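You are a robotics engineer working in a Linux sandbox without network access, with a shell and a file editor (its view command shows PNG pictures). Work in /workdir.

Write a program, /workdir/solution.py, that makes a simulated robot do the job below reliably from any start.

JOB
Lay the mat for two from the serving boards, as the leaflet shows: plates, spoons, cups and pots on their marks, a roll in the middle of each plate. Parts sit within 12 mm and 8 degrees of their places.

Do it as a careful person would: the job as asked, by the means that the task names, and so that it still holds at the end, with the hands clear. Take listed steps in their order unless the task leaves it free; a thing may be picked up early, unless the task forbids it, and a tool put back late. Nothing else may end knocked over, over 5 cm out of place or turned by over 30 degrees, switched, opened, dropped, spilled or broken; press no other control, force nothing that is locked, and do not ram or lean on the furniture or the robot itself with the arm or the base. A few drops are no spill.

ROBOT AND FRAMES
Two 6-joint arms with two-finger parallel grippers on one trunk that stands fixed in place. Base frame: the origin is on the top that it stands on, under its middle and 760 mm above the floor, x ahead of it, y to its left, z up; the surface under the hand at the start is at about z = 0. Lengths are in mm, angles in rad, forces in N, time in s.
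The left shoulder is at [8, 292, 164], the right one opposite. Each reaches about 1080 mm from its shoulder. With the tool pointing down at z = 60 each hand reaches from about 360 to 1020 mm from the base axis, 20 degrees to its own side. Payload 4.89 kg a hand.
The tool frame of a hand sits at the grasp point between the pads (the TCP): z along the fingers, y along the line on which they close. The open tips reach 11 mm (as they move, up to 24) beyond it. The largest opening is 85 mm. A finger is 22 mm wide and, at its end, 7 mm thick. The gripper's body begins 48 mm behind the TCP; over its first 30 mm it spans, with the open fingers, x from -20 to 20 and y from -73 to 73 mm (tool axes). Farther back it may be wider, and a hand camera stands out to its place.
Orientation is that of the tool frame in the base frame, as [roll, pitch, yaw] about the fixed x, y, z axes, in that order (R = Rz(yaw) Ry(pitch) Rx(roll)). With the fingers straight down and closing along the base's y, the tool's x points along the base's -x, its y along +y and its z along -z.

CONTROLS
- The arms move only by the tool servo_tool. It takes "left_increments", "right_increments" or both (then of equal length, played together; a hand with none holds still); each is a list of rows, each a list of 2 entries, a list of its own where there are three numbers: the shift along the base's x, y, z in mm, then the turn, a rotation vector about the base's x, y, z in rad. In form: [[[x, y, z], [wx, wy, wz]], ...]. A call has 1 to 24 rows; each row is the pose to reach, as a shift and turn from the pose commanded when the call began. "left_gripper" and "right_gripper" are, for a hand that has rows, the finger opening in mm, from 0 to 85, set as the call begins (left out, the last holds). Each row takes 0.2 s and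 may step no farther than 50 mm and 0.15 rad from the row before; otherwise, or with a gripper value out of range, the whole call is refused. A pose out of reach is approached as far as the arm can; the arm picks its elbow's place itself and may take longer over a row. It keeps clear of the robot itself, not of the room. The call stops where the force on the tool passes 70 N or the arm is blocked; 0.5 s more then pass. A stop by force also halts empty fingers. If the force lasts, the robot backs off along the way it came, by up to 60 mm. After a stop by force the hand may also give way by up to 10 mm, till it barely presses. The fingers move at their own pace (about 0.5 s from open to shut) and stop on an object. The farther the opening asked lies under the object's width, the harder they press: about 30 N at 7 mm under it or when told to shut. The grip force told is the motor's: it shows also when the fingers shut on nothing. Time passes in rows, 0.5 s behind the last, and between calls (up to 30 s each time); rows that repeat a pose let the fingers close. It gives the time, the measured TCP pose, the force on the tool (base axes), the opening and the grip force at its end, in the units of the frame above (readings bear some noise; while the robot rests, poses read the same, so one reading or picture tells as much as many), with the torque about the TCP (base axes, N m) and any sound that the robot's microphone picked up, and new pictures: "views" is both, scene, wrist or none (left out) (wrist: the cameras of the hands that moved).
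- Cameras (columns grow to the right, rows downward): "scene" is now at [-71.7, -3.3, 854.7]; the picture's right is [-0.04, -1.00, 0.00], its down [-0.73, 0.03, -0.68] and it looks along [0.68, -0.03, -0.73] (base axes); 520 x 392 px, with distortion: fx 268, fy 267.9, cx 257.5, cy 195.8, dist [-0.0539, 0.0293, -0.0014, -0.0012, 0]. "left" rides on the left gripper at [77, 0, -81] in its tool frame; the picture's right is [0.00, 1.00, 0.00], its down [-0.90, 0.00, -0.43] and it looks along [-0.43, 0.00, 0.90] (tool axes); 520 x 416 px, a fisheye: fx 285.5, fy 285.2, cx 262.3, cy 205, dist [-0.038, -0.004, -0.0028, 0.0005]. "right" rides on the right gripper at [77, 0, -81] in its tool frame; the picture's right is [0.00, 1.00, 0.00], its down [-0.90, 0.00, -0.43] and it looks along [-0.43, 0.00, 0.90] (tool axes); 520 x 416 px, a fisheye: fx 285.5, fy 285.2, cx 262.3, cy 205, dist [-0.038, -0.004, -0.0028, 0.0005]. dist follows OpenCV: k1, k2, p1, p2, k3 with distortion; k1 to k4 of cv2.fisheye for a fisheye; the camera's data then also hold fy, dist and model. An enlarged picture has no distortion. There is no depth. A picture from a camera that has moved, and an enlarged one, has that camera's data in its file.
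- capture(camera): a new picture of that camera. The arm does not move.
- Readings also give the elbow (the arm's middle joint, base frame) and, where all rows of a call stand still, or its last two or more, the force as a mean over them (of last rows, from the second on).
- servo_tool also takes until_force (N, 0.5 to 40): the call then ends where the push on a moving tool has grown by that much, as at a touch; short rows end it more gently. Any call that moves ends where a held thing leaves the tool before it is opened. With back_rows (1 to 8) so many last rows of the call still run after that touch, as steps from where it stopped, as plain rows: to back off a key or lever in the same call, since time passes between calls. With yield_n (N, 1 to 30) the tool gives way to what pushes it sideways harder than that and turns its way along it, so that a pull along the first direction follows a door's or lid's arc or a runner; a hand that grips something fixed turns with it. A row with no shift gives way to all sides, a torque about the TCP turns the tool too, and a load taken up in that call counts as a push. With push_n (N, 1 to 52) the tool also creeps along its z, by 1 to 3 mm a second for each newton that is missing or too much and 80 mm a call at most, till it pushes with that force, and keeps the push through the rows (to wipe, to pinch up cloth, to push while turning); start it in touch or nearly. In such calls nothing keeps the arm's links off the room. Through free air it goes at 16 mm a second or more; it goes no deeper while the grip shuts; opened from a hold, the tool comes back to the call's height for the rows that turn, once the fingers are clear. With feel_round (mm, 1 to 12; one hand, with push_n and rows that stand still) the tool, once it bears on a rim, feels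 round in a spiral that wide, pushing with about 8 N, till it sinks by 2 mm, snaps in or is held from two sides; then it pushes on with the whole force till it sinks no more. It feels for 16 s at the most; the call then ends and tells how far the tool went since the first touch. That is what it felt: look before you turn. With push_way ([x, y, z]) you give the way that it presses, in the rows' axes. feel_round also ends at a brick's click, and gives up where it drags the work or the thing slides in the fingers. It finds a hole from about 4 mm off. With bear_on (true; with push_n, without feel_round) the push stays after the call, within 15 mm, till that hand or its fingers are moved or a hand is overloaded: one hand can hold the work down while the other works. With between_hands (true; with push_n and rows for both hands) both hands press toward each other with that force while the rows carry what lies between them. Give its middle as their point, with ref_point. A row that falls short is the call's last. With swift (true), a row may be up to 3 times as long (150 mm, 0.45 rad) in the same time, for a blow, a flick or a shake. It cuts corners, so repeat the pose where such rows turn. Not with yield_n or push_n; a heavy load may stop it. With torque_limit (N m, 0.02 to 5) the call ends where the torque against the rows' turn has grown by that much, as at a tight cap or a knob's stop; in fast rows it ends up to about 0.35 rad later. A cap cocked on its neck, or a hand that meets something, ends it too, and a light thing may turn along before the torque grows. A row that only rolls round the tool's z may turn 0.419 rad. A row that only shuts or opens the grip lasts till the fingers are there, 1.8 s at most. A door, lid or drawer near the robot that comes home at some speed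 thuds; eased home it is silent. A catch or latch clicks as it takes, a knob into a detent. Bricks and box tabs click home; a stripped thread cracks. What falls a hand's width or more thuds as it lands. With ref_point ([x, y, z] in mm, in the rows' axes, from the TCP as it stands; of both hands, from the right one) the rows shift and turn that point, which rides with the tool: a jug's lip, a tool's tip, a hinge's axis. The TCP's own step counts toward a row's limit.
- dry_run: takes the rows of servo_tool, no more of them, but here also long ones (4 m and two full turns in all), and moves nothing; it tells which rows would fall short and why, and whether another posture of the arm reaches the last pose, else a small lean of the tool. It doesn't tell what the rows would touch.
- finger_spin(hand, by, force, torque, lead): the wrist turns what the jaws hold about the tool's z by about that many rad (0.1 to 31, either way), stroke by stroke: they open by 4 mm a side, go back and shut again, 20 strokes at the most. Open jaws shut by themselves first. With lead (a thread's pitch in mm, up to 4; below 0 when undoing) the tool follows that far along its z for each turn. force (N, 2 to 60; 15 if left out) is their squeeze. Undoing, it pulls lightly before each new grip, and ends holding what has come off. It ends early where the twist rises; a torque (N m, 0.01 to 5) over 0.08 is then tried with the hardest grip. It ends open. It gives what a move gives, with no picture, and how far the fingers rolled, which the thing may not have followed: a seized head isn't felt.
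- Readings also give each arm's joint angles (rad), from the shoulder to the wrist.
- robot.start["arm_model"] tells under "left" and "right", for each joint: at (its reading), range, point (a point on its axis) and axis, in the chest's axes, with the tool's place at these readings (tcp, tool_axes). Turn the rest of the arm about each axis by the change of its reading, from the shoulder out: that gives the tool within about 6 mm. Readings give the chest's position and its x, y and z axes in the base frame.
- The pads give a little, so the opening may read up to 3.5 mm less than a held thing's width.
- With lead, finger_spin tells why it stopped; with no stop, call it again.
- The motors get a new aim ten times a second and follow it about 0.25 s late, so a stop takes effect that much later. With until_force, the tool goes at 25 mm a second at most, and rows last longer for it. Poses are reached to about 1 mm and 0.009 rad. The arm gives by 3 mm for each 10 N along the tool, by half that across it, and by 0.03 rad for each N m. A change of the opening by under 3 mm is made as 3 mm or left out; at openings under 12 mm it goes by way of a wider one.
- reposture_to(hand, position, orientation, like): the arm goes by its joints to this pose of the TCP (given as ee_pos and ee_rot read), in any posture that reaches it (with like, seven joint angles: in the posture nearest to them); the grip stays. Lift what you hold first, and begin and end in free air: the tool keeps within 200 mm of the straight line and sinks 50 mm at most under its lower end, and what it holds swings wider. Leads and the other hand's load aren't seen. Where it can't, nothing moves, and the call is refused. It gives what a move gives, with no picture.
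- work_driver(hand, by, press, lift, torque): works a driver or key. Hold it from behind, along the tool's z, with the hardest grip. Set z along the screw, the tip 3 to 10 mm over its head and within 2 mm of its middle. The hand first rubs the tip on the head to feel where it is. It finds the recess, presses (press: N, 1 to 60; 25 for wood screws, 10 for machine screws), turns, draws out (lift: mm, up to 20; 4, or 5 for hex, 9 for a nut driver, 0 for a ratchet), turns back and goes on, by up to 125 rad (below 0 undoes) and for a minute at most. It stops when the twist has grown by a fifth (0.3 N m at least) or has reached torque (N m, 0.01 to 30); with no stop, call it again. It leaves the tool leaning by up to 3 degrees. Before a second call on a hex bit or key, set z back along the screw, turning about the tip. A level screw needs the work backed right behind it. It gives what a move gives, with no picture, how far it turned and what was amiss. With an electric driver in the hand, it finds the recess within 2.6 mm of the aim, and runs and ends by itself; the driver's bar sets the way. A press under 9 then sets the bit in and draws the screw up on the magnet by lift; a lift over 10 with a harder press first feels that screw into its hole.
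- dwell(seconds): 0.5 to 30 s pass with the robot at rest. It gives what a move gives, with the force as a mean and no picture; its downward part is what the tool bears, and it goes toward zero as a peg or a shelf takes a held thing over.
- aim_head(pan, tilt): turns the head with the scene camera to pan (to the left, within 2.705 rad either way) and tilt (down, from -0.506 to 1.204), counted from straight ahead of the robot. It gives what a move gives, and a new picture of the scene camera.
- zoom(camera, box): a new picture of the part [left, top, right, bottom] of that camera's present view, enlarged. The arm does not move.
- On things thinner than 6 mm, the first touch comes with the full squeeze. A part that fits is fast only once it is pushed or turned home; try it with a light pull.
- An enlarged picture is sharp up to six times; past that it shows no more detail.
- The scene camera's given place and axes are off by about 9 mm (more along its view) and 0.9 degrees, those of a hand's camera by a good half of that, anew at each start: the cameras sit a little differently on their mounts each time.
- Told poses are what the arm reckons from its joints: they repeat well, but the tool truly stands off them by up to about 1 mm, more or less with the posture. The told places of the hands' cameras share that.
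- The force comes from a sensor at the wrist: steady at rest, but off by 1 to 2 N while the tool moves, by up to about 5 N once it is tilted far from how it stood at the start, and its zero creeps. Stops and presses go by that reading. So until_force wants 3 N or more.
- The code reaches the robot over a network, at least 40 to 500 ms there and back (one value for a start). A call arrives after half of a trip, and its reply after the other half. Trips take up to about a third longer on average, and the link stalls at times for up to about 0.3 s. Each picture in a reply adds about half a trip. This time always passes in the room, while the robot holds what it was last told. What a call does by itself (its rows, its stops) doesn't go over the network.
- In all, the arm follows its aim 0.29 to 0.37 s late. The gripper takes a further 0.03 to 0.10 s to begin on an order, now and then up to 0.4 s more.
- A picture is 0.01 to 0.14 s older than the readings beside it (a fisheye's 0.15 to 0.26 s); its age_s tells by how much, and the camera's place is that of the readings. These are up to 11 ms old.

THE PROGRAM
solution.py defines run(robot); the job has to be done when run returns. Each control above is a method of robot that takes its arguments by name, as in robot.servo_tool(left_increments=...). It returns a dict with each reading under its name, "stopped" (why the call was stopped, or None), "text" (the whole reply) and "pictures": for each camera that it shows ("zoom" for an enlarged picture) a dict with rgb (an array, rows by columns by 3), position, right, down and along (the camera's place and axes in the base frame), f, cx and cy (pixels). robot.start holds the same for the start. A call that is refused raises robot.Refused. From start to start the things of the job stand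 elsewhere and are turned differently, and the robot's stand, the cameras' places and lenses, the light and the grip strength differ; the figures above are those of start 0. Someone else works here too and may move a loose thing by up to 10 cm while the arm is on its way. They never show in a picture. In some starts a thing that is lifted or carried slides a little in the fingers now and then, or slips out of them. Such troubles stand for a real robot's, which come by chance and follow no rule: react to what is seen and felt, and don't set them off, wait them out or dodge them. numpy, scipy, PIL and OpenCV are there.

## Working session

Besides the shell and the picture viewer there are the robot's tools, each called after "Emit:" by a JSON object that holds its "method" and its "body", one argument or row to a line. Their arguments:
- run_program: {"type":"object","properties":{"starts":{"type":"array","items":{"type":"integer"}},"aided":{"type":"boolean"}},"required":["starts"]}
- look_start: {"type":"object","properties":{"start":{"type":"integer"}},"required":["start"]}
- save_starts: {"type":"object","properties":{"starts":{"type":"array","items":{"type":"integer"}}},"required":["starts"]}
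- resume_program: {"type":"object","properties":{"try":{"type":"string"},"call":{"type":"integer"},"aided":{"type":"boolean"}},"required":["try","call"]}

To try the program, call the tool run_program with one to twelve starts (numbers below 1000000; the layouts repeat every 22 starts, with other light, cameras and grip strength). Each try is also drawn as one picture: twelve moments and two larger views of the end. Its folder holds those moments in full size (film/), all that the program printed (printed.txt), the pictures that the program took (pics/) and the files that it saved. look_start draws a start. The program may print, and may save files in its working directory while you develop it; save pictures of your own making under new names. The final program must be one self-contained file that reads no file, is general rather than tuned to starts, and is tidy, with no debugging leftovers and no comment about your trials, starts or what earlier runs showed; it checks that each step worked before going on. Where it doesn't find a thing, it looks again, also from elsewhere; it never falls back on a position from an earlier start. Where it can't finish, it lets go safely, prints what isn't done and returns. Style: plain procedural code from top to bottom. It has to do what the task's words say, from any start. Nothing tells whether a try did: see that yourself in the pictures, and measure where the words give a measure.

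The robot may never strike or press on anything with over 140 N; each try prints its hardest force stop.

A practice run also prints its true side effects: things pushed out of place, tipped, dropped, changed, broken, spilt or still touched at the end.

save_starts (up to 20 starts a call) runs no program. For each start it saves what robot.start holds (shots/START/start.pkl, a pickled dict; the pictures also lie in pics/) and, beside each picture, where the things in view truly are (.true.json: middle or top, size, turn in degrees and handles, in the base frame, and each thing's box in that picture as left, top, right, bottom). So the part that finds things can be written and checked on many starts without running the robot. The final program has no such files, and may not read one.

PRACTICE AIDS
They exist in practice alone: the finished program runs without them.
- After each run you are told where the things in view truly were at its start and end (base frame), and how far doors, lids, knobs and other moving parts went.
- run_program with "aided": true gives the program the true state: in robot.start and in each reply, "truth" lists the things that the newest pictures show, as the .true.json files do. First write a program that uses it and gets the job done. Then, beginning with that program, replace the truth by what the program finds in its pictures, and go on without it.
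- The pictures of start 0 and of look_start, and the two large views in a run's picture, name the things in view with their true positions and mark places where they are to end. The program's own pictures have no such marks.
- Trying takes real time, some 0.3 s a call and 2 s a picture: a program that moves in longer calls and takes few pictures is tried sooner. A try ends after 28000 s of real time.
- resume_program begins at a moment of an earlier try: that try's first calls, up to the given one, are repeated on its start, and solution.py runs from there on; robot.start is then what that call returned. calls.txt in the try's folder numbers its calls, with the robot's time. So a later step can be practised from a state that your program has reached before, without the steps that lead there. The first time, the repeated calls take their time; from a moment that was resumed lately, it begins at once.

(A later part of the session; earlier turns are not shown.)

Emit:
{"method": "run_program", "body": {
  "starts": [24,27,29,32,33,39,42,43],
  "aided": true
}}

```text
start 24: the program ran to its end; ended at 89 s after 46 calls; force stops 0; side effects: none; picture: runs/014_start24/film.png
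truly, at the start (base frame, mm): dinner plate middle [650.0, -559.0, 22.0], turned 89.0 degrees; table spoon middle [688.0, -343.0, 11.0], turned -4.0 degrees; steel cup middle [810.0, -650.0, 44.0], turned -2.0 degrees; bread roll middle [881.0, -511.0, 26.0], turned 97.0 degrees; salt pot middle [796.0, -398.0, 45.0], turned 110.0 degrees; dinner plate middle [690.0, 463.0, 22.0], turned 90.0 degrees; table spoon middle [722.0, 278.0, 14.0], turned 9.0 degrees; steel cup middle [886.0, 298.0, 44.0], turned 113.0 degrees; bread roll middle [870.0, 400.0, 28.0], turned 180.0 degrees; toothpick pot middle [852.0, 465.0, 45.0], turned -64.0 degrees; table laying leaflet middle [535.0, -40.0, 143.0], turned 90.0 degrees; printed table mat middle [760.0, -40.0, 2.0], turned 90.0 degrees; left serving board middle [701.0, -527.0, 4.0], turned 89.0 degrees; bag of snacks middle [296.0, -96.0, 32.0]; bag of rolls middle [253.0, 80.0, 30.0]; red cloth middle [408.0, -651.0, 13.0], its own corners [[357.0, -520.0, 3.0], [330.0, -669.0, 6.0], [351.0, -742.0, 23.0], [466.0, -549.0, 21.0]], 51% lying open
truly, at the end (base frame, mm): dinner plate middle [650.0, -559.0, 22.0], turned 89.0 degrees; table spoon middle [688.0, -343.0, 11.0], turned -4.0 degrees; steel cup middle [810.0, -650.0, 44.0], turned -2.0 degrees; bread roll middle [881.0, -511.0, 26.0], turned 97.0 degrees; salt pot middle [796.0, -398.0, 45.0], turned 110.0 degrees; dinner plate middle [690.0, 463.0, 22.0], turned 90.0 degrees; table spoon middle [722.0, 278.0, 14.0], turned 9.0 degrees; steel cup middle [886.0, 298.0, 44.0], turned 113.0 degrees; bread roll middle [870.0, 400.0, 28.0], turned 180.0 degrees; toothpick pot middle [852.0, 465.0, 45.0], turned -64.0 degrees; lid middle [600.0, 655.0,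 238.0], turned -90.0 degrees; orange flask middle [600.0, 655.0, 124.0], turned -90.0 degrees; left serving board middle [701.0, -527.0, 4.0], turned 89.0 degrees; lid middle [570.0, 785.0, 226.0], turned -90.0 degrees; right serving board middle [740.0, 430.0, 4.0], turned 90.0 degrees; red cloth middle [408.0, -651.0, 13.0], its own corners [[357.0, -520.0, 3.0], [330.0, -669.0, 6.0], [351.0, -742.0, 23.0], [466.0, -549.0, 21.0]], 51% lying open

start 27: the program ran to its end; ended at 87 s after 46 calls; force stops 0; side effects: none; picture: runs/014_start27/film.png
truly, at the start (base frame, mm): dinner plate middle [646.0, -544.0, 22.0], turned -87.0 degrees; table spoon middle [691.0, -337.0, 14.0], turned -40.0 degrees; steel cup middle [829.0, -376.0, 44.0], turned -138.0 degrees; bread roll middle [882.0, -514.0, 28.0], turned -70.0 degrees; salt pot middle [847.0, -606.0, 45.0], turned -81.0 degrees; dinner plate middle [669.0, 461.0, 22.0], turned 3.0 degrees; table spoon middle [720.0, 305.0, 16.0], turned 180.0 degrees; steel cup middle [894.0, 267.0, 43.0], turned 179.0 degrees; bread roll middle [894.0, 413.0, 28.0], turned 138.0 degrees; toothpick pot middle [862.0, 534.0, 45.0], turned -93.0 degrees; table laying leaflet middle [535.0, -40.0, 143.0], turned 90.0 degrees; right serving board middle [740.0, 430.0, 4.0], turned 90.0 degrees; left serving board middle [725.0, -510.0, 4.0], turned 90.0 degrees; toothpick tube middle [263.0, -211.0, 11.0], turned -44.0 degrees; printed table mat middle [760.0, -40.0, 2.0], turned 90.0 degrees; toothpick middle [265.0, -214.0, 5.0], turned -133.0 degrees
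truly, at the end (base frame, mm): dinner plate middle [646.0, -544.0, 22.0], turned -87.0 degrees; table spoon middle [691.0, -337.0, 14.0], turned -40.0 degrees; steel cup middle [829.0, -376.0, 44.0], turned -138.0 degrees; bread roll middle [882.0, -514.0, 28.0], turned -70.0 degrees; salt pot middle [847.0, -606.0, 45.0], turned -81.0 degrees; dinner plate middle [669.0, 461.0, 22.0], turned 3.0 degrees; table spoon middle [720.0, 305.0, 16.0], turned 180.0 degrees; steel cup middle [894.0, 267.0, 43.0], turned 179.0 degrees; bread roll middle [894.0, 413.0, 28.0], turned 138.0 degrees; toothpick pot middle [862.0, 534.0, 45.0], turned -93.0 degrees; lid middle [600.0, 655.0, 238.0], turned -90.0 degrees; orange flask middle [600.0, 655.0, 124.0], turned -90.0 degrees; lid middle [570.0, 785.0, 226.0], turned -90.0 degrees; left serving board middle [725.0, -510.0, 4.0], turned 90.0 degrees; right serving board middle [740.0, 430.0, 4.0], turned 90.0 degrees; red cloth middle [408.0, -651.0, 13.0], its own corners [[357.0, -520.0, 3.0], [331.0, -669.0, 6.0], [351.0, -742.0, 23.0], [466.0, -549.0, 21.0]], 51% lying open

start 29: the program ran to its end; ended at 77 s after 46 calls; force stops 0; side effects: none; picture: runs/014_start29/film.png
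truly, at the start (base frame, mm): dinner plate middle [675.0, -543.0, 22.0], turned 90.0 degrees; table spoon middle [724.0, -324.0, 14.0], turned -68.0 degrees; steel cup middle [883.0, -368.0, 44.0], turned -157.0 degrees; bread roll middle [855.0, -480.0, 28.0], turned 180.0 degrees; salt pot middle [850.0, -546.0, 45.0], turned 175.0 degrees; dinner plate middle [690.0, 463.0, 22.0], turned 90.0 degrees; table spoon middle [720.0, 305.0, 16.0], turned 180.0 degrees; steel cup middle [906.0, 308.0, 44.0], turned -113.0 degrees; bread roll middle [919.0, 434.0, 27.0], turned 13.0 degrees; toothpick pot middle [860.0, 515.0, 45.0], turned 53.0 degrees; table laying leaflet middle [535.0, -40.0, 143.0], turned 90.0 degrees; left serving board middle [725.0, -510.0, 4.0], turned 90.0 degrees; right serving board middle [740.0, 430.0, 4.0], turned 90.0 degrees; printed table mat middle [760.0, -40.0, 2.0], turned 90.0 degrees; pot holder middle [292.0, 287.0, 9.0]; red cloth middle [408.0, -651.0, 13.0], its own corners [[357.0, -520.0, 3.0], [330.0, -669.0, 6.0], [351.0, -742.0, 23.0], [466.0, -549.0, 21.0]], 51% lying open
truly, at the end (base frame, mm): dinner plate middle [675.0, -543.0, 22.0], turned 90.0 degrees; table spoon middle [724.0, -324.0, 14.0], turned -68.0 degrees; steel cup middle [883.0, -368.0, 44.0], turned -157.0 degrees; bread roll middle [855.0, -480.0, 28.0], turned 180.0 degrees; salt pot middle [850.0, -546.0, 45.0], turned 175.0 degrees; dinner plate middle [690.0, 463.0, 22.0], turned 90.0 degrees; table spoon middle [720.0, 305.0, 16.0], turned 180.0 degrees; steel cup middle [906.0, 308.0, 44.0], turned -113.0 degrees; bread roll middle [919.0, 434.0, 27.0], turned 13.0 degrees; toothpick pot middle [860.0, 515.0, 45.0], turned 53.0 degrees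; lid middle [600.0, 655.0, 238.0], turned -90.0 degrees; orange flask middle [600.0, 655.0, 124.0], turned -90.0 degrees; lid middle [570.0, 785.0, 226.0], turned -90.0 degrees; left serving board middle [725.0, -510.0, 4.0], turned 90.0 degrees; right serving board middle [740.0, 430.0, 4.0], turned 90.0 degrees; red cloth middle [408.0, -651.0, 13.0], its own corners [[357.0, -520.0, 3.0], [330.0, -669.0, 6.0], [351.0, -742.0, 23.0], [466.0, -549.0, 21.0]], 51% lying open

start 32: the program ran to its end; ended at 70 s after 46 calls; force stops 0; side effects: none; picture: runs/014_start32/film.png
truly, at the start (base frame, mm): dinner plate middle [645.0, -608.0, 22.0], turned 88.0 degrees; table spoon middle [761.0, -380.0, 14.0], turned -82.0 degrees; steel cup middle [894.0, -366.0, 44.0], turned 80.0 degrees; bread roll middle [855.0, -480.0, 28.0], turned 180.0 degrees; salt pot middle [876.0, -600.0, 45.0], turned 116.0 degrees; dinner plate middle [620.0, 458.0, 22.0], turned 0.0 degrees; table spoon middle [720.0, 305.0, 16.0], turned 180.0 degrees; steel cup middle [582.0, 225.0, 25.0], turned 156.0 degrees; bread roll middle [806.0, 505.0, 28.0], turned -27.0 degrees; toothpick pot middle [787.0, 407.0, 45.0], turned -88.0 degrees; table laying leaflet middle [535.0, -40.0, 143.0], turned 90.0 degrees; left serving board middle [725.0, -510.0, 4.0], turned 90.0 degrees; printed table mat middle [760.0, -40.0, 2.0], turned 90.0 degrees; bag of rolls middle [253.0, 80.0, 30.0]; bag of snacks middle [296.0, -96.0, 32.0]
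truly, at the end (base frame, mm): dinner plate middle [645.0, -608.0, 22.0], turned 88.0 degrees; table spoon middle [761.0, -380.0, 14.0], turned -82.0 degrees; steel cup middle [894.0, -366.0, 44.0], turned 80.0 degrees; bread roll middle [855.0, -480.0, 28.0], turned 180.0 degrees; salt pot middle [876.0, -600.0, 45.0], turned 116.0 degrees; dinner plate middle [620.0, 458.0, 22.0], turned 0.0 degrees; table spoon middle [720.0, 305.0, 16.0], turned 180.0 degrees; steel cup middle [582.0, 225.0, 25.0], turned 156.0 degrees; bread roll middle [806.0, 505.0, 28.0], turned -27.0 degrees; toothpick pot middle [787.0, 407.0, 45.0], turned -88.0 degrees; lid middle [600.0, 655.0, 238.0], turned -90.0 degrees; orange flask middle [600.0, 655.0, 124.0], turned -90.0 degrees; lid middle [570.0, 785.0, 226.0], turned -90.0 degrees; left serving board middle [725.0, -510.0, 4.0], turned 90.0 degrees; right serving board middle [740.0, 430.0, 4.0], turned 90.0 degrees; red cloth middle [408.0, -651.0, 13.0], its own corners [[357.0, -520.0, 3.0], [330.0, -669.0, 6.0], [351.0, -742.0, 23.0], [466.0, -549.0, 21.0]], 51% lying open

start 33: the program ran to its end; ended at 72 s after 46 calls; force stops 0; side effects: none; picture: runs/014_start33/film.png
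truly, at the start (base frame, mm): dinner plate middle [665.0, -663.0, 22.0], turned 170.0 degrees; table spoon middle [643.0, -482.0, 16.0], turned -1.0 degrees; steel cup middle [883.0, -481.0, 44.0], turned 2.0 degrees; bread roll middle [884.0, -596.0, 28.0], turned -159.0 degrees; salt pot middle [799.0, -489.0, 45.0], turned -106.0 degrees; dinner plate middle [690.0, 363.0, 22.0], turned 90.0 degrees; table spoon middle [702.0, 142.0, 14.0], turned 114.0 degrees; steel cup middle [872.0, 198.0, 44.0], turned 174.0 degrees; bread roll middle [903.0, 301.0, 28.0], turned -11.0 degrees; toothpick pot middle [801.0, 182.0, 45.0], turned 166.0 degrees; table laying leaflet middle [535.0, -140.0, 143.0], turned 90.0 degrees; printed table mat middle [760.0, -140.0, 2.0], turned 90.0 degrees; left serving board middle [720.0, -614.0, 4.0], turned 89.0 degrees; right serving board middle [740.0, 330.0, 4.0], turned 90.0 degrees; toothpick tube middle [263.0, -311.0, 11.0], turned -44.0 degrees; toothpick middle [265.0, -314.0, 5.0], turned -133.0 degrees
truly, at the end (base frame, mm): dinner plate middle [665.0, -663.0, 22.0], turned 170.0 degrees; table spoon middle [643.0, -482.0, 16.0], turned -1.0 degrees; steel cup middle [883.0, -481.0, 44.0], turned 2.0 degrees; bread roll middle [884.0, -596.0, 28.0], turned -159.0 degrees; salt pot middle [799.0, -489.0, 45.0], turned -106.0 degrees; dinner plate middle [690.0, 363.0, 22.0], turned 90.0 degrees; table spoon middle [702.0, 142.0, 14.0], turned 114.0 degrees; steel cup middle [872.0, 198.0, 44.0], turned 174.0 degrees; bread roll middle [903.0, 301.0, 28.0], turned -11.0 degrees; toothpick pot middle [801.0, 182.0, 45.0], turned 166.0 degrees; lid middle [600.0, 555.0, 238.0], turned -90.0 degrees; orange flask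 middle [600.0, 555.0, 124.0], turned -90.0 degrees; lid middle [570.0, 685.0, 226.0], turned -90.0 degrees; left serving board middle [720.0, -614.0, 4.0], turned 89.0 degrees; right serving board middle [740.0, 330.0, 4.0], turned 90.0 degrees; red cloth middle [408.0, -751.0, 13.0], its own corners [[357.0, -620.0, 3.0], [331.0, -769.0, 6.0], [351.0, -842.0, 23.0], [466.0, -649.0, 21.0]], 51% lying open

start 39: the program ran to its end; ended at 83 s after 46 calls; force stops 0; side effects: none; picture: runs/014_start39/film.png
truly, at the start (base frame, mm): dinner plate middle [675.0, -543.0, 22.0], turned 90.0 degrees; table spoon middle [667.0, -387.0, 16.0], turned -4.0 degrees; steel cup middle [879.0, -352.0, 43.0], turned -176.0 degrees; bread roll middle [855.0, -480.0, 28.0], turned 180.0 degrees; salt pot middle [892.0, -557.0, 45.0], turned -155.0 degrees; dinner plate middle [690.0, 463.0, 22.0], turned 90.0 degrees; table spoon middle [660.0, 267.0, 10.0], turned 1.0 degrees; steel cup middle [907.0, 323.0, 44.0], turned 152.0 degrees; bread roll middle [870.0, 400.0, 28.0], turned 180.0 degrees; toothpick pot middle [833.0, 632.0, 18.0], turned 3.0 degrees; table laying leaflet middle [535.0, -40.0, 143.0], turned 90.0 degrees; left serving board middle [725.0, -510.0, 4.0], turned 90.0 degrees; printed table mat middle [760.0, -40.0, 2.0], turned 90.0 degrees; bag of rolls middle [253.0, 80.0, 30.0]; pot holder middle [292.0, 287.0, 9.0]; bag of snacks middle [296.0, -96.0, 32.0]
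truly, at the end (base frame, mm): dinner plate middle [675.0, -543.0, 22.0], turned 90.0 degrees; table spoon middle [667.0, -387.0, 16.0], turned -4.0 degrees; steel cup middle [879.0, -352.0, 43.0], turned -176.0 degrees; bread roll middle [855.0, -480.0, 28.0], turned 180.0 degrees; salt pot middle [892.0, -557.0, 45.0], turned -155.0 degrees; dinner plate middle [690.0, 463.0, 22.0], turned 90.0 degrees; table spoon middle [660.0, 267.0, 10.0], turned 1.0 degrees; steel cup middle [907.0, 323.0, 44.0], turned 152.0 degrees; bread roll middle [870.0, 400.0, 28.0], turned 180.0 degrees; toothpick pot middle [833.0, 632.0, 18.0], turned 3.0 degrees; lid middle [600.0, 655.0, 238.0], turned -90.0 degrees; orange flask middle [600.0, 655.0, 124.0], turned -90.0 degrees; lid middle [570.0, 785.0, 226.0], turned -90.0 degrees; left serving board middle [725.0, -510.0, 4.0], turned 90.0 degrees; right serving board middle [740.0, 430.0, 4.0], turned 90.0 degrees; red cloth middle [408.0, -651.0, 13.0], its own corners [[357.0, -520.0, 3.0], [330.0, -669.0, 6.0], [351.0, -742.0, 23.0], [466.0, -549.0, 21.0]], 51% lying open

start 42: the program ran to its end; ended at 74 s after 46 calls; force stops 0; side effects: none; picture: runs/014_start42/film.png
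truly, at the start (base frame, mm): dinner plate middle [675.0, -493.0, 22.0], turned 90.0 degrees; table spoon middle [705.0, -335.0, 16.0], turned 180.0 degrees; steel cup middle [855.0, -345.0, 44.0], turned 90.0 degrees; bread roll middle [860.0, -582.0, 28.0], turned 153.0 degrees; salt pot middle [873.0, -418.0, 45.0], turned 126.0 degrees; dinner plate middle [589.0, 510.0, 22.0], turned -94.0 degrees; table spoon middle [768.0, 411.0, 16.0], turned -90.0 degrees; steel cup middle [836.0, 392.0, 44.0], turned -165.0 degrees; bread roll middle [816.0, 619.0, 28.0], turned -109.0 degrees; toothpick pot middle [907.0, 601.0, 45.0], turned 28.0 degrees; table laying leaflet middle [535.0, 10.0, 143.0], turned 90.0 degrees; left serving board middle [725.0, -460.0, 4.0], turned 90.0 degrees; bag of rolls middle [253.0, 130.0, 30.0]; pot holder middle [292.0, 337.0, 9.0]; printed table mat middle [760.0, 10.0, 2.0], turned 90.0 degrees; bag of snacks middle [296.0, -46.0, 32.0]
truly, at the end (base frame, mm): dinner plate middle [675.0, -493.0, 22.0], turned 90.0 degrees; table spoon middle [705.0, -335.0, 16.0], turned 180.0 degrees; steel cup middle [855.0, -345.0, 44.0], turned 90.0 degrees; bread roll middle [860.0, -582.0, 28.0], turned 153.0 degrees; salt pot middle [873.0, -418.0, 45.0], turned 126.0 degrees; dinner plate middle [589.0, 510.0, 22.0], turned -94.0 degrees; table spoon middle [768.0, 411.0, 16.0], turned -90.0 degrees; steel cup middle [836.0, 392.0, 44.0], turned -165.0 degrees; bread roll middle [816.0, 619.0, 28.0], turned -109.0 degrees; toothpick pot middle [907.0, 601.0, 45.0], turned 28.0 degrees; lid middle [600.0, 705.0, 238.0], turned -90.0 degrees; orange flask middle [600.0, 705.0, 124.0], turned -90.0 degrees; lid middle [570.0,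 835.0, 226.0], turned -90.0 degrees; left serving board middle [725.0, -460.0, 4.0], turned 90.0 degrees; right serving board middle [740.0, 480.0, 4.0], turned 90.0 degrees; red cloth middle [408.0, -601.0, 13.0], its own corners [[357.0, -470.0, 3.0], [331.0, -619.0, 6.0], [351.0, -692.0, 23.0], [466.0, -499.0, 21.0]], 51% lying open

start 43: the program ran to its end; ended at 79 s after 46 calls; force stops 0; side effects: none; picture: runs/014_start43/film.png
truly, at the start (base frame, mm): dinner plate middle [713.0, -583.0, 22.0], turned 82.0 degrees; table spoon middle [736.0, -327.0, 14.0], turned -82.0 degrees; steel cup middle [852.0, -362.0, 44.0], turned -39.0 degrees; bread roll middle [906.0, -473.0, 26.0], turned 92.0 degrees; salt pot middle [883.0, -564.0, 45.0], turned -10.0 degrees; dinner plate middle [690.0, 463.0, 22.0], turned 90.0 degrees; table spoon middle [720.0, 305.0, 16.0], turned 180.0 degrees; steel cup middle [883.0, 294.0, 44.0], turned -13.0 degrees; bread roll middle [897.0, 392.0, 28.0], turned -3.0 degrees; toothpick pot middle [853.0, 536.0, 45.0], turned -125.0 degrees; table laying leaflet middle [535.0, -40.0, 143.0], turned 90.0 degrees; left serving board middle [725.0, -510.0, 4.0], turned 90.0 degrees; bag of rolls middle [253.0, 80.0, 30.0]; pot holder middle [292.0, 287.0, 9.0]; red cloth middle [408.0, -651.0, 13.0], its own corners [[357.0, -520.0, 3.0], [330.0, -669.0, 6.0], [351.0, -742.0, 23.0], [466.0, -549.0, 21.0]], 51% lying open; toothpick tube middle [263.0, -211.0, 11.0], turned -44.0 degrees
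truly, at the end (base frame, mm): dinner plate middle [713.0, -583.0, 22.0], turned 82.0 degrees; table spoon middle [736.0, -327.0, 14.0], turned -82.0 degrees; steel cup middle [852.0, -362.0, 44.0], turned -39.0 degrees; bread roll middle [906.0, -473.0, 26.0], turned 92.0 degrees; salt pot middle [883.0, -564.0, 45.0], turned -10.0 degrees; dinner plate middle [690.0, 463.0, 22.0], turned 90.0 degrees; table spoon middle [720.0, 305.0, 16.0], turned 180.0 degrees; steel cup middle [883.0, 294.0, 44.0], turned -13.0 degrees; bread roll middle [897.0, 392.0, 28.0], turned -3.0 degrees; toothpick pot middle [853.0, 536.0, 45.0], turned -125.0 degrees; lid middle [600.0, 655.0, 238.0], turned -90.0 degrees; orange flask middle [600.0, 655.0, 124.0], turned -90.0 degrees; lid middle [570.0, 785.0, 226.0], turned -90.0 degrees; left serving board middle [725.0, -510.0, 4.0], turned 90.0 degrees; right serving board middle [740.0, 430.0, 4.0], turned 90.0 degrees; red cloth middle [408.0, -651.0, 13.0], its own corners [[357.0, -520.0, 3.0], [330.0, -669.0, 6.0], [351.0, -742.0, 23.0], [466.0, -549.0, 21.0]], 51% lying open
```

```bash
cd /workdir; ls runs
```

```text
004_start2
005_start0
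006_start12
007_start12
008_start8
009_start12
010_start12
011_start12
012_start12
013_start10
013_start17
014_start24
014_start27
014_start29
014_start32
014_start33
014_start39
014_start42
014_start43
```

```bash
cd /workdir && ls && cat src/a_base.py && cat body.py
```

```text
body.py
kin.py
lib0.py
mont.py
pics
runs
shots
show.py
showd.py
solution.py
src
start0
summ.py
summ.txt
t1.py
t2.py
t3.py
v
"""Lay the table mat for two in the leaflet's order: plates, spoons, cups, pots, rolls.

Each hand calibrates its camera on the mat's print and then serves the place on its own side.
Before every move the side is surveyed; the first part that is off its mark is fetched, and the
next survey checks it. Lengths are in mm, angles in rad, all in the robot's base frame.
"""
from itertools import combinations, product
from types import SimpleNamespace

import cv2
import numpy as np
from scipy.optimize import least_squares
from scipy.spatial.transform import Rotation

SIDE = {"right": -1, "left": 1}
UP = np.array([0.0, 0.0, 1.0])
DOWN = np.diag([-1.0, 1.0, -1.0])


class Trouble(Exception):
    """A step did not go as planned."""


# ---------------------------------------------------------------- geometry

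def turn(axis, angle):
    """Rotation matrices about the axis "x", "y" or "z"."""
    return Rotation.from_rotvec(np.multiply.outer(angle, np.eye(3)["xyz".index(axis)])).as_matrix()


def heading(angle):
    """Level unit vectors."""
    return np.stack([np.cos(angle), np.sin(angle), np.zeros_like(angle)], -1)


def length(v):
    return np.sqrt((v * v).sum(-1))


def unit(v):
    return v / (length(v)[..., None] + 1e-9)


def wrap(angle, period=2 * np.pi):
    return (angle + period / 2) % period - period / 2


def angle_between(a, b):
    """The angle of the rotation from a to b."""
    return np.arccos(np.clip(((a * b).sum((-1, -2)) - 1) / 2, -1, 1))


def into_frame(frame, points):
    """Points as seen from a level frame (x, y, z, yaw)."""
    return (points - frame[:3]) @ turn("z", frame[3])


def from_frame(frame, points):
    return np.asarray(points, float) @ turn("z", frame[3]).T + frame[:3]


# ---------------------------------------------------------------- the arms

# The left arm; the right one is its mirror image.
SHOULDER = np.array([60.0, 420.0, 164.0])
UPPER_ARM, FOREARM, ARM_OFFSET, WRIST_LINK, TOOL_LENGTH = 425.0, 392.0, 134.0, 100.0, 242.0
JOINT_LOW = np.array([-1.6, -0.9, 0.22, -0.6, 0.55, -2.98])
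JOINT_HIGH = np.array([1.4, 1.6, 2.6, 4.0, 2.6, 2.98])


def arm_joints(hand, pos, rot):
    """Joint angles, elbow up, for rows of tool poses."""
    mirror = np.array([1, SIDE[hand], 1])
    tool_x, tool_z = rot[:, :, 0] * mirror, rot[:, :, 2] * mirror
    wrist = pos * mirror - TOOL_LENGTH * tool_z - SHOULDER
    swing = -np.arctan2(wrist[:, 1], wrist[:, 0]) - np.arcsin(
        np.minimum(ARM_OFFSET / length(wrist[:, :2]), 1))
    ahead, aside = heading(-swing), heading(np.pi / 2 - swing)
    dip = np.arctan2(-(tool_z * ahead).sum(1), -tool_z[:, 2])
    link = np.cos(dip)[:, None] * ahead - np.sin(dip)[:, None] * UP
    wrist = wrist - WRIST_LINK * link
    out, high = (wrist * ahead).sum(1), wrist[:, 2]
    bend = np.arccos(np.clip(
        (out ** 2 + high ** 2 - UPPER_ARM ** 2 - FOREARM ** 2) / (2 * UPPER_ARM * FOREARM), -1, 1))
    lean = np.arctan2(out, high) - np.arctan2(FOREARM * np.sin(bend), UPPER_ARM + FOREARM * np.cos(bend))
    nod = np.arccos(np.clip(-(tool_z * aside).sum(1), -1, 1))
    roll = np.arctan2((np.cross(link, tool_x) * tool_z).sum(1), -(link * tool_x).sum(1))
    return np.stack([swing, lean, bend, lean + bend - dip, nod, roll], 1)


def arm_shape(hand, joints):
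    """Tool positions, tool rotations and the points elbow, wrist 1, 2, 3 for rows of joint angles."""
    swing, lean, bend, flex, nod, roll = (joints[:, i, None] for i in range(6))
    ahead, aside = heading(-swing[:, 0]), heading(np.pi / 2 - swing[:, 0])
    dip = lean + bend - flex
    link = np.cos(dip) * ahead - np.sin(dip) * UP
    tool_z = -np.cos(nod) * aside - np.sin(nod) * (np.sin(dip) * ahead + np.cos(dip) * UP)
    tool_x = -np.cos(roll) * link + np.sin(roll) * np.cross(tool_z, link)
    elbow = SHOULDER + UPPER_ARM * (np.sin(lean) * ahead + np.cos(lean) * UP)
    first = elbow + FOREARM * (np.sin(lean + bend) * ahead + np.cos(lean + bend) * UP)
    second = first - ARM_OFFSET * aside
    third = second + WRIST_LINK * link
    mirror = np.array([1, SIDE[hand], 1])
    tool_x, tool_z = tool_x * mirror, tool_z * mirror
    rot = np.stack([tool_x, np.cross(tool_z, tool_x), tool_z], 2)
    return third * mirror + TOOL_LENGTH * tool_z, rot, np.stack([elbow, first, second, third], 1) * mirror


def tip_reach(opening):
    """How far the finger tips stand out beyond the grasp point."""
    return np.sqrt(57.0 ** 2 - (opening / 2 - 5.5) ** 2) - 32.3


def straight(start, end, spacing=12.0):
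    """A path (positions, rotations) along the straight line between two poses."""
    spin = Rotation.from_matrix(end[1] @ start[1].T).as_rotvec()
    count = int(max(length(end[0] - start[0]), 150 * length(spin)) / spacing) + 2
    share = np.linspace(0, 1, count)[:, None]
    return start[0] + share * (end[0] - start[0]), Rotation.from_rotvec(share * spin).as_matrix() @ start[1]


def by_joints(hand, start, end):
    """The path on which all joints turn evenly between two poses."""
    first, last = arm_joints(hand, np.array([start[0], end[0]]), np.array([start[1], end[1]]))
    count = int(np.abs(last - first) @ [60, 60, 35, 20, 20, 12]) + 2
    return arm_shape(hand, np.linspace(first, last, count))[:2]


def chain(*paths):
    return np.concatenate([p[0] for p in paths]), np.concatenate([p[1] for p in paths])


def raised(pose, height):
    return pose[0] + height * UP, pose[1]


# ---------------------------------------------------------------- commands

def hand_pose(job, hand):
    return (np.array(job.readings[hand + "_ee_pos"], float),
            Rotation.from_euler("xyz", job.readings[hand + "_ee_rot"]).as_matrix())


def play(job, hand, poses, opening=None, **options):
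    """One servo call through the given poses. Gives the reason if it was stopped."""
    pos, rot = hand_pose(job, hand)
    options[hand + "_increments"] = [
        [(p - pos).tolist(), Rotation.from_matrix(r @ rot.T).as_rotvec().tolist()] for p, r in poses]
    if opening is not None:
        options[hand + "_gripper"] = float(opening)
    job.readings.update(job.robot.servo_tool(**options))
    return job.readings["stopped"]


def follow(job, hand, path, step=40.0, opening=None):
    """Run along a path in rows of at most `step` mm, starting and ending gently."""
    pos, rot = chain(tuple(part[None] for part in hand_pose(job, hand)), path)
    spins = Rotation.from_matrix(rot[1:] @ rot[:-1].transpose(0, 2, 1)).as_rotvec()
    cost = np.maximum(length(np.diff(pos, axis=0)) / step, length(spins) / min(0.13, step / 220)) + 1e-9
    marks = np.r_[0, np.cumsum(cost)]
    count = int(np.ceil(marks[-1])) + 2
    pace = np.minimum(1, 0.4 * np.minimum(np.arange(count) + 1, np.arange(count, 0, -1)))
    poses = []
    for at in np.cumsum(pace) / pace.sum() * marks[-1]:
        i = min(np.searchsorted(marks, at) - 1, len(cost) - 1)
        share = (at - marks[i]) / cost[i]
        poses.append((pos[i] + share * (pos[i + 1] - pos[i]),
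                      Rotation.from_rotvec(share * spins[i]).as_matrix() @ rot[i]))
    poses.append(poses[-1])
    for rows in np.array_split(np.arange(len(poses)), (len(poses) + 21) // 22):
        stopped = play(job, hand, [poses[i] for i in rows], opening)
        now = hand_pose(job, hand)
        if stopped or length(now[0] - poses[rows[-1]][0]) > 8 or angle_between(now[1], poses[rows[-1]][1]) > 0.08:
            raise Trouble(f"the {hand} hand was held up on its way ({stopped})")
import pickle
def run(robot):
    job=SimpleNamespace(robot=robot,readings=dict(robot.start)); out=[]
    tr={}
    def addtruth(r):
        for t in r.get('truth',[]): tr[(t['name'],round(t['centre'][0]/20),round(t['centre'][1]/20))]=t
    addtruth(robot.start)
    def go(h,p,R): follow(job,h,by_joints(h,hand_pose(job,h),(np.array(p,float),R)))
    def shot(h,tag,box=None):
        r=robot.capture(camera=h) if box is None else robot.zoom(camera=h,box=box)
        addtruth(r); p=dict(r['pictures'][h if box is None else 'zoom']); p.update(hand=h,tag=tag,tcp=hand_pose(job,h)); out.append(p)
    for h in SIDE:
        p=hand_pose(job,h); follow(job,h,straight(p,raised(p,380-p[0][2])))
    for h,s in SIDE.items():
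        go(h,[600,s*160,380],DOWN); shot(h,'first')
        y0=[t for t in tr.values() if t['name']=='table laying leaflet'][0]['centre'][1]
        for p,yaw in (([720,y0+s*170,290],0),([700,y0+s*170,290],-s*1.5),([700,y0+s*230,290],s*1.4)):
            go(h,p,turn('z',yaw)@DOWN); shot(h,'cal',[122,30,402,290])
        for x,y in ((680,150),(810,170),(850,370),(830,570),(650,570),(650,370)):
            p=np.array([x,y0+s*y,320. if x<700 else 290.])
            while arm_joints(h,p[None],DOWN[None])[0,2]<0.3: p[0]-=5
            go(h,p,DOWN); shot(h,'survey',[132,10,392,275] if x<700 else [135,5,389,225])
        go(h,[560,y0+s*450,380],DOWN)
    pickle.dump((out,list(tr.values())),open('data.pkl','wb'))
```

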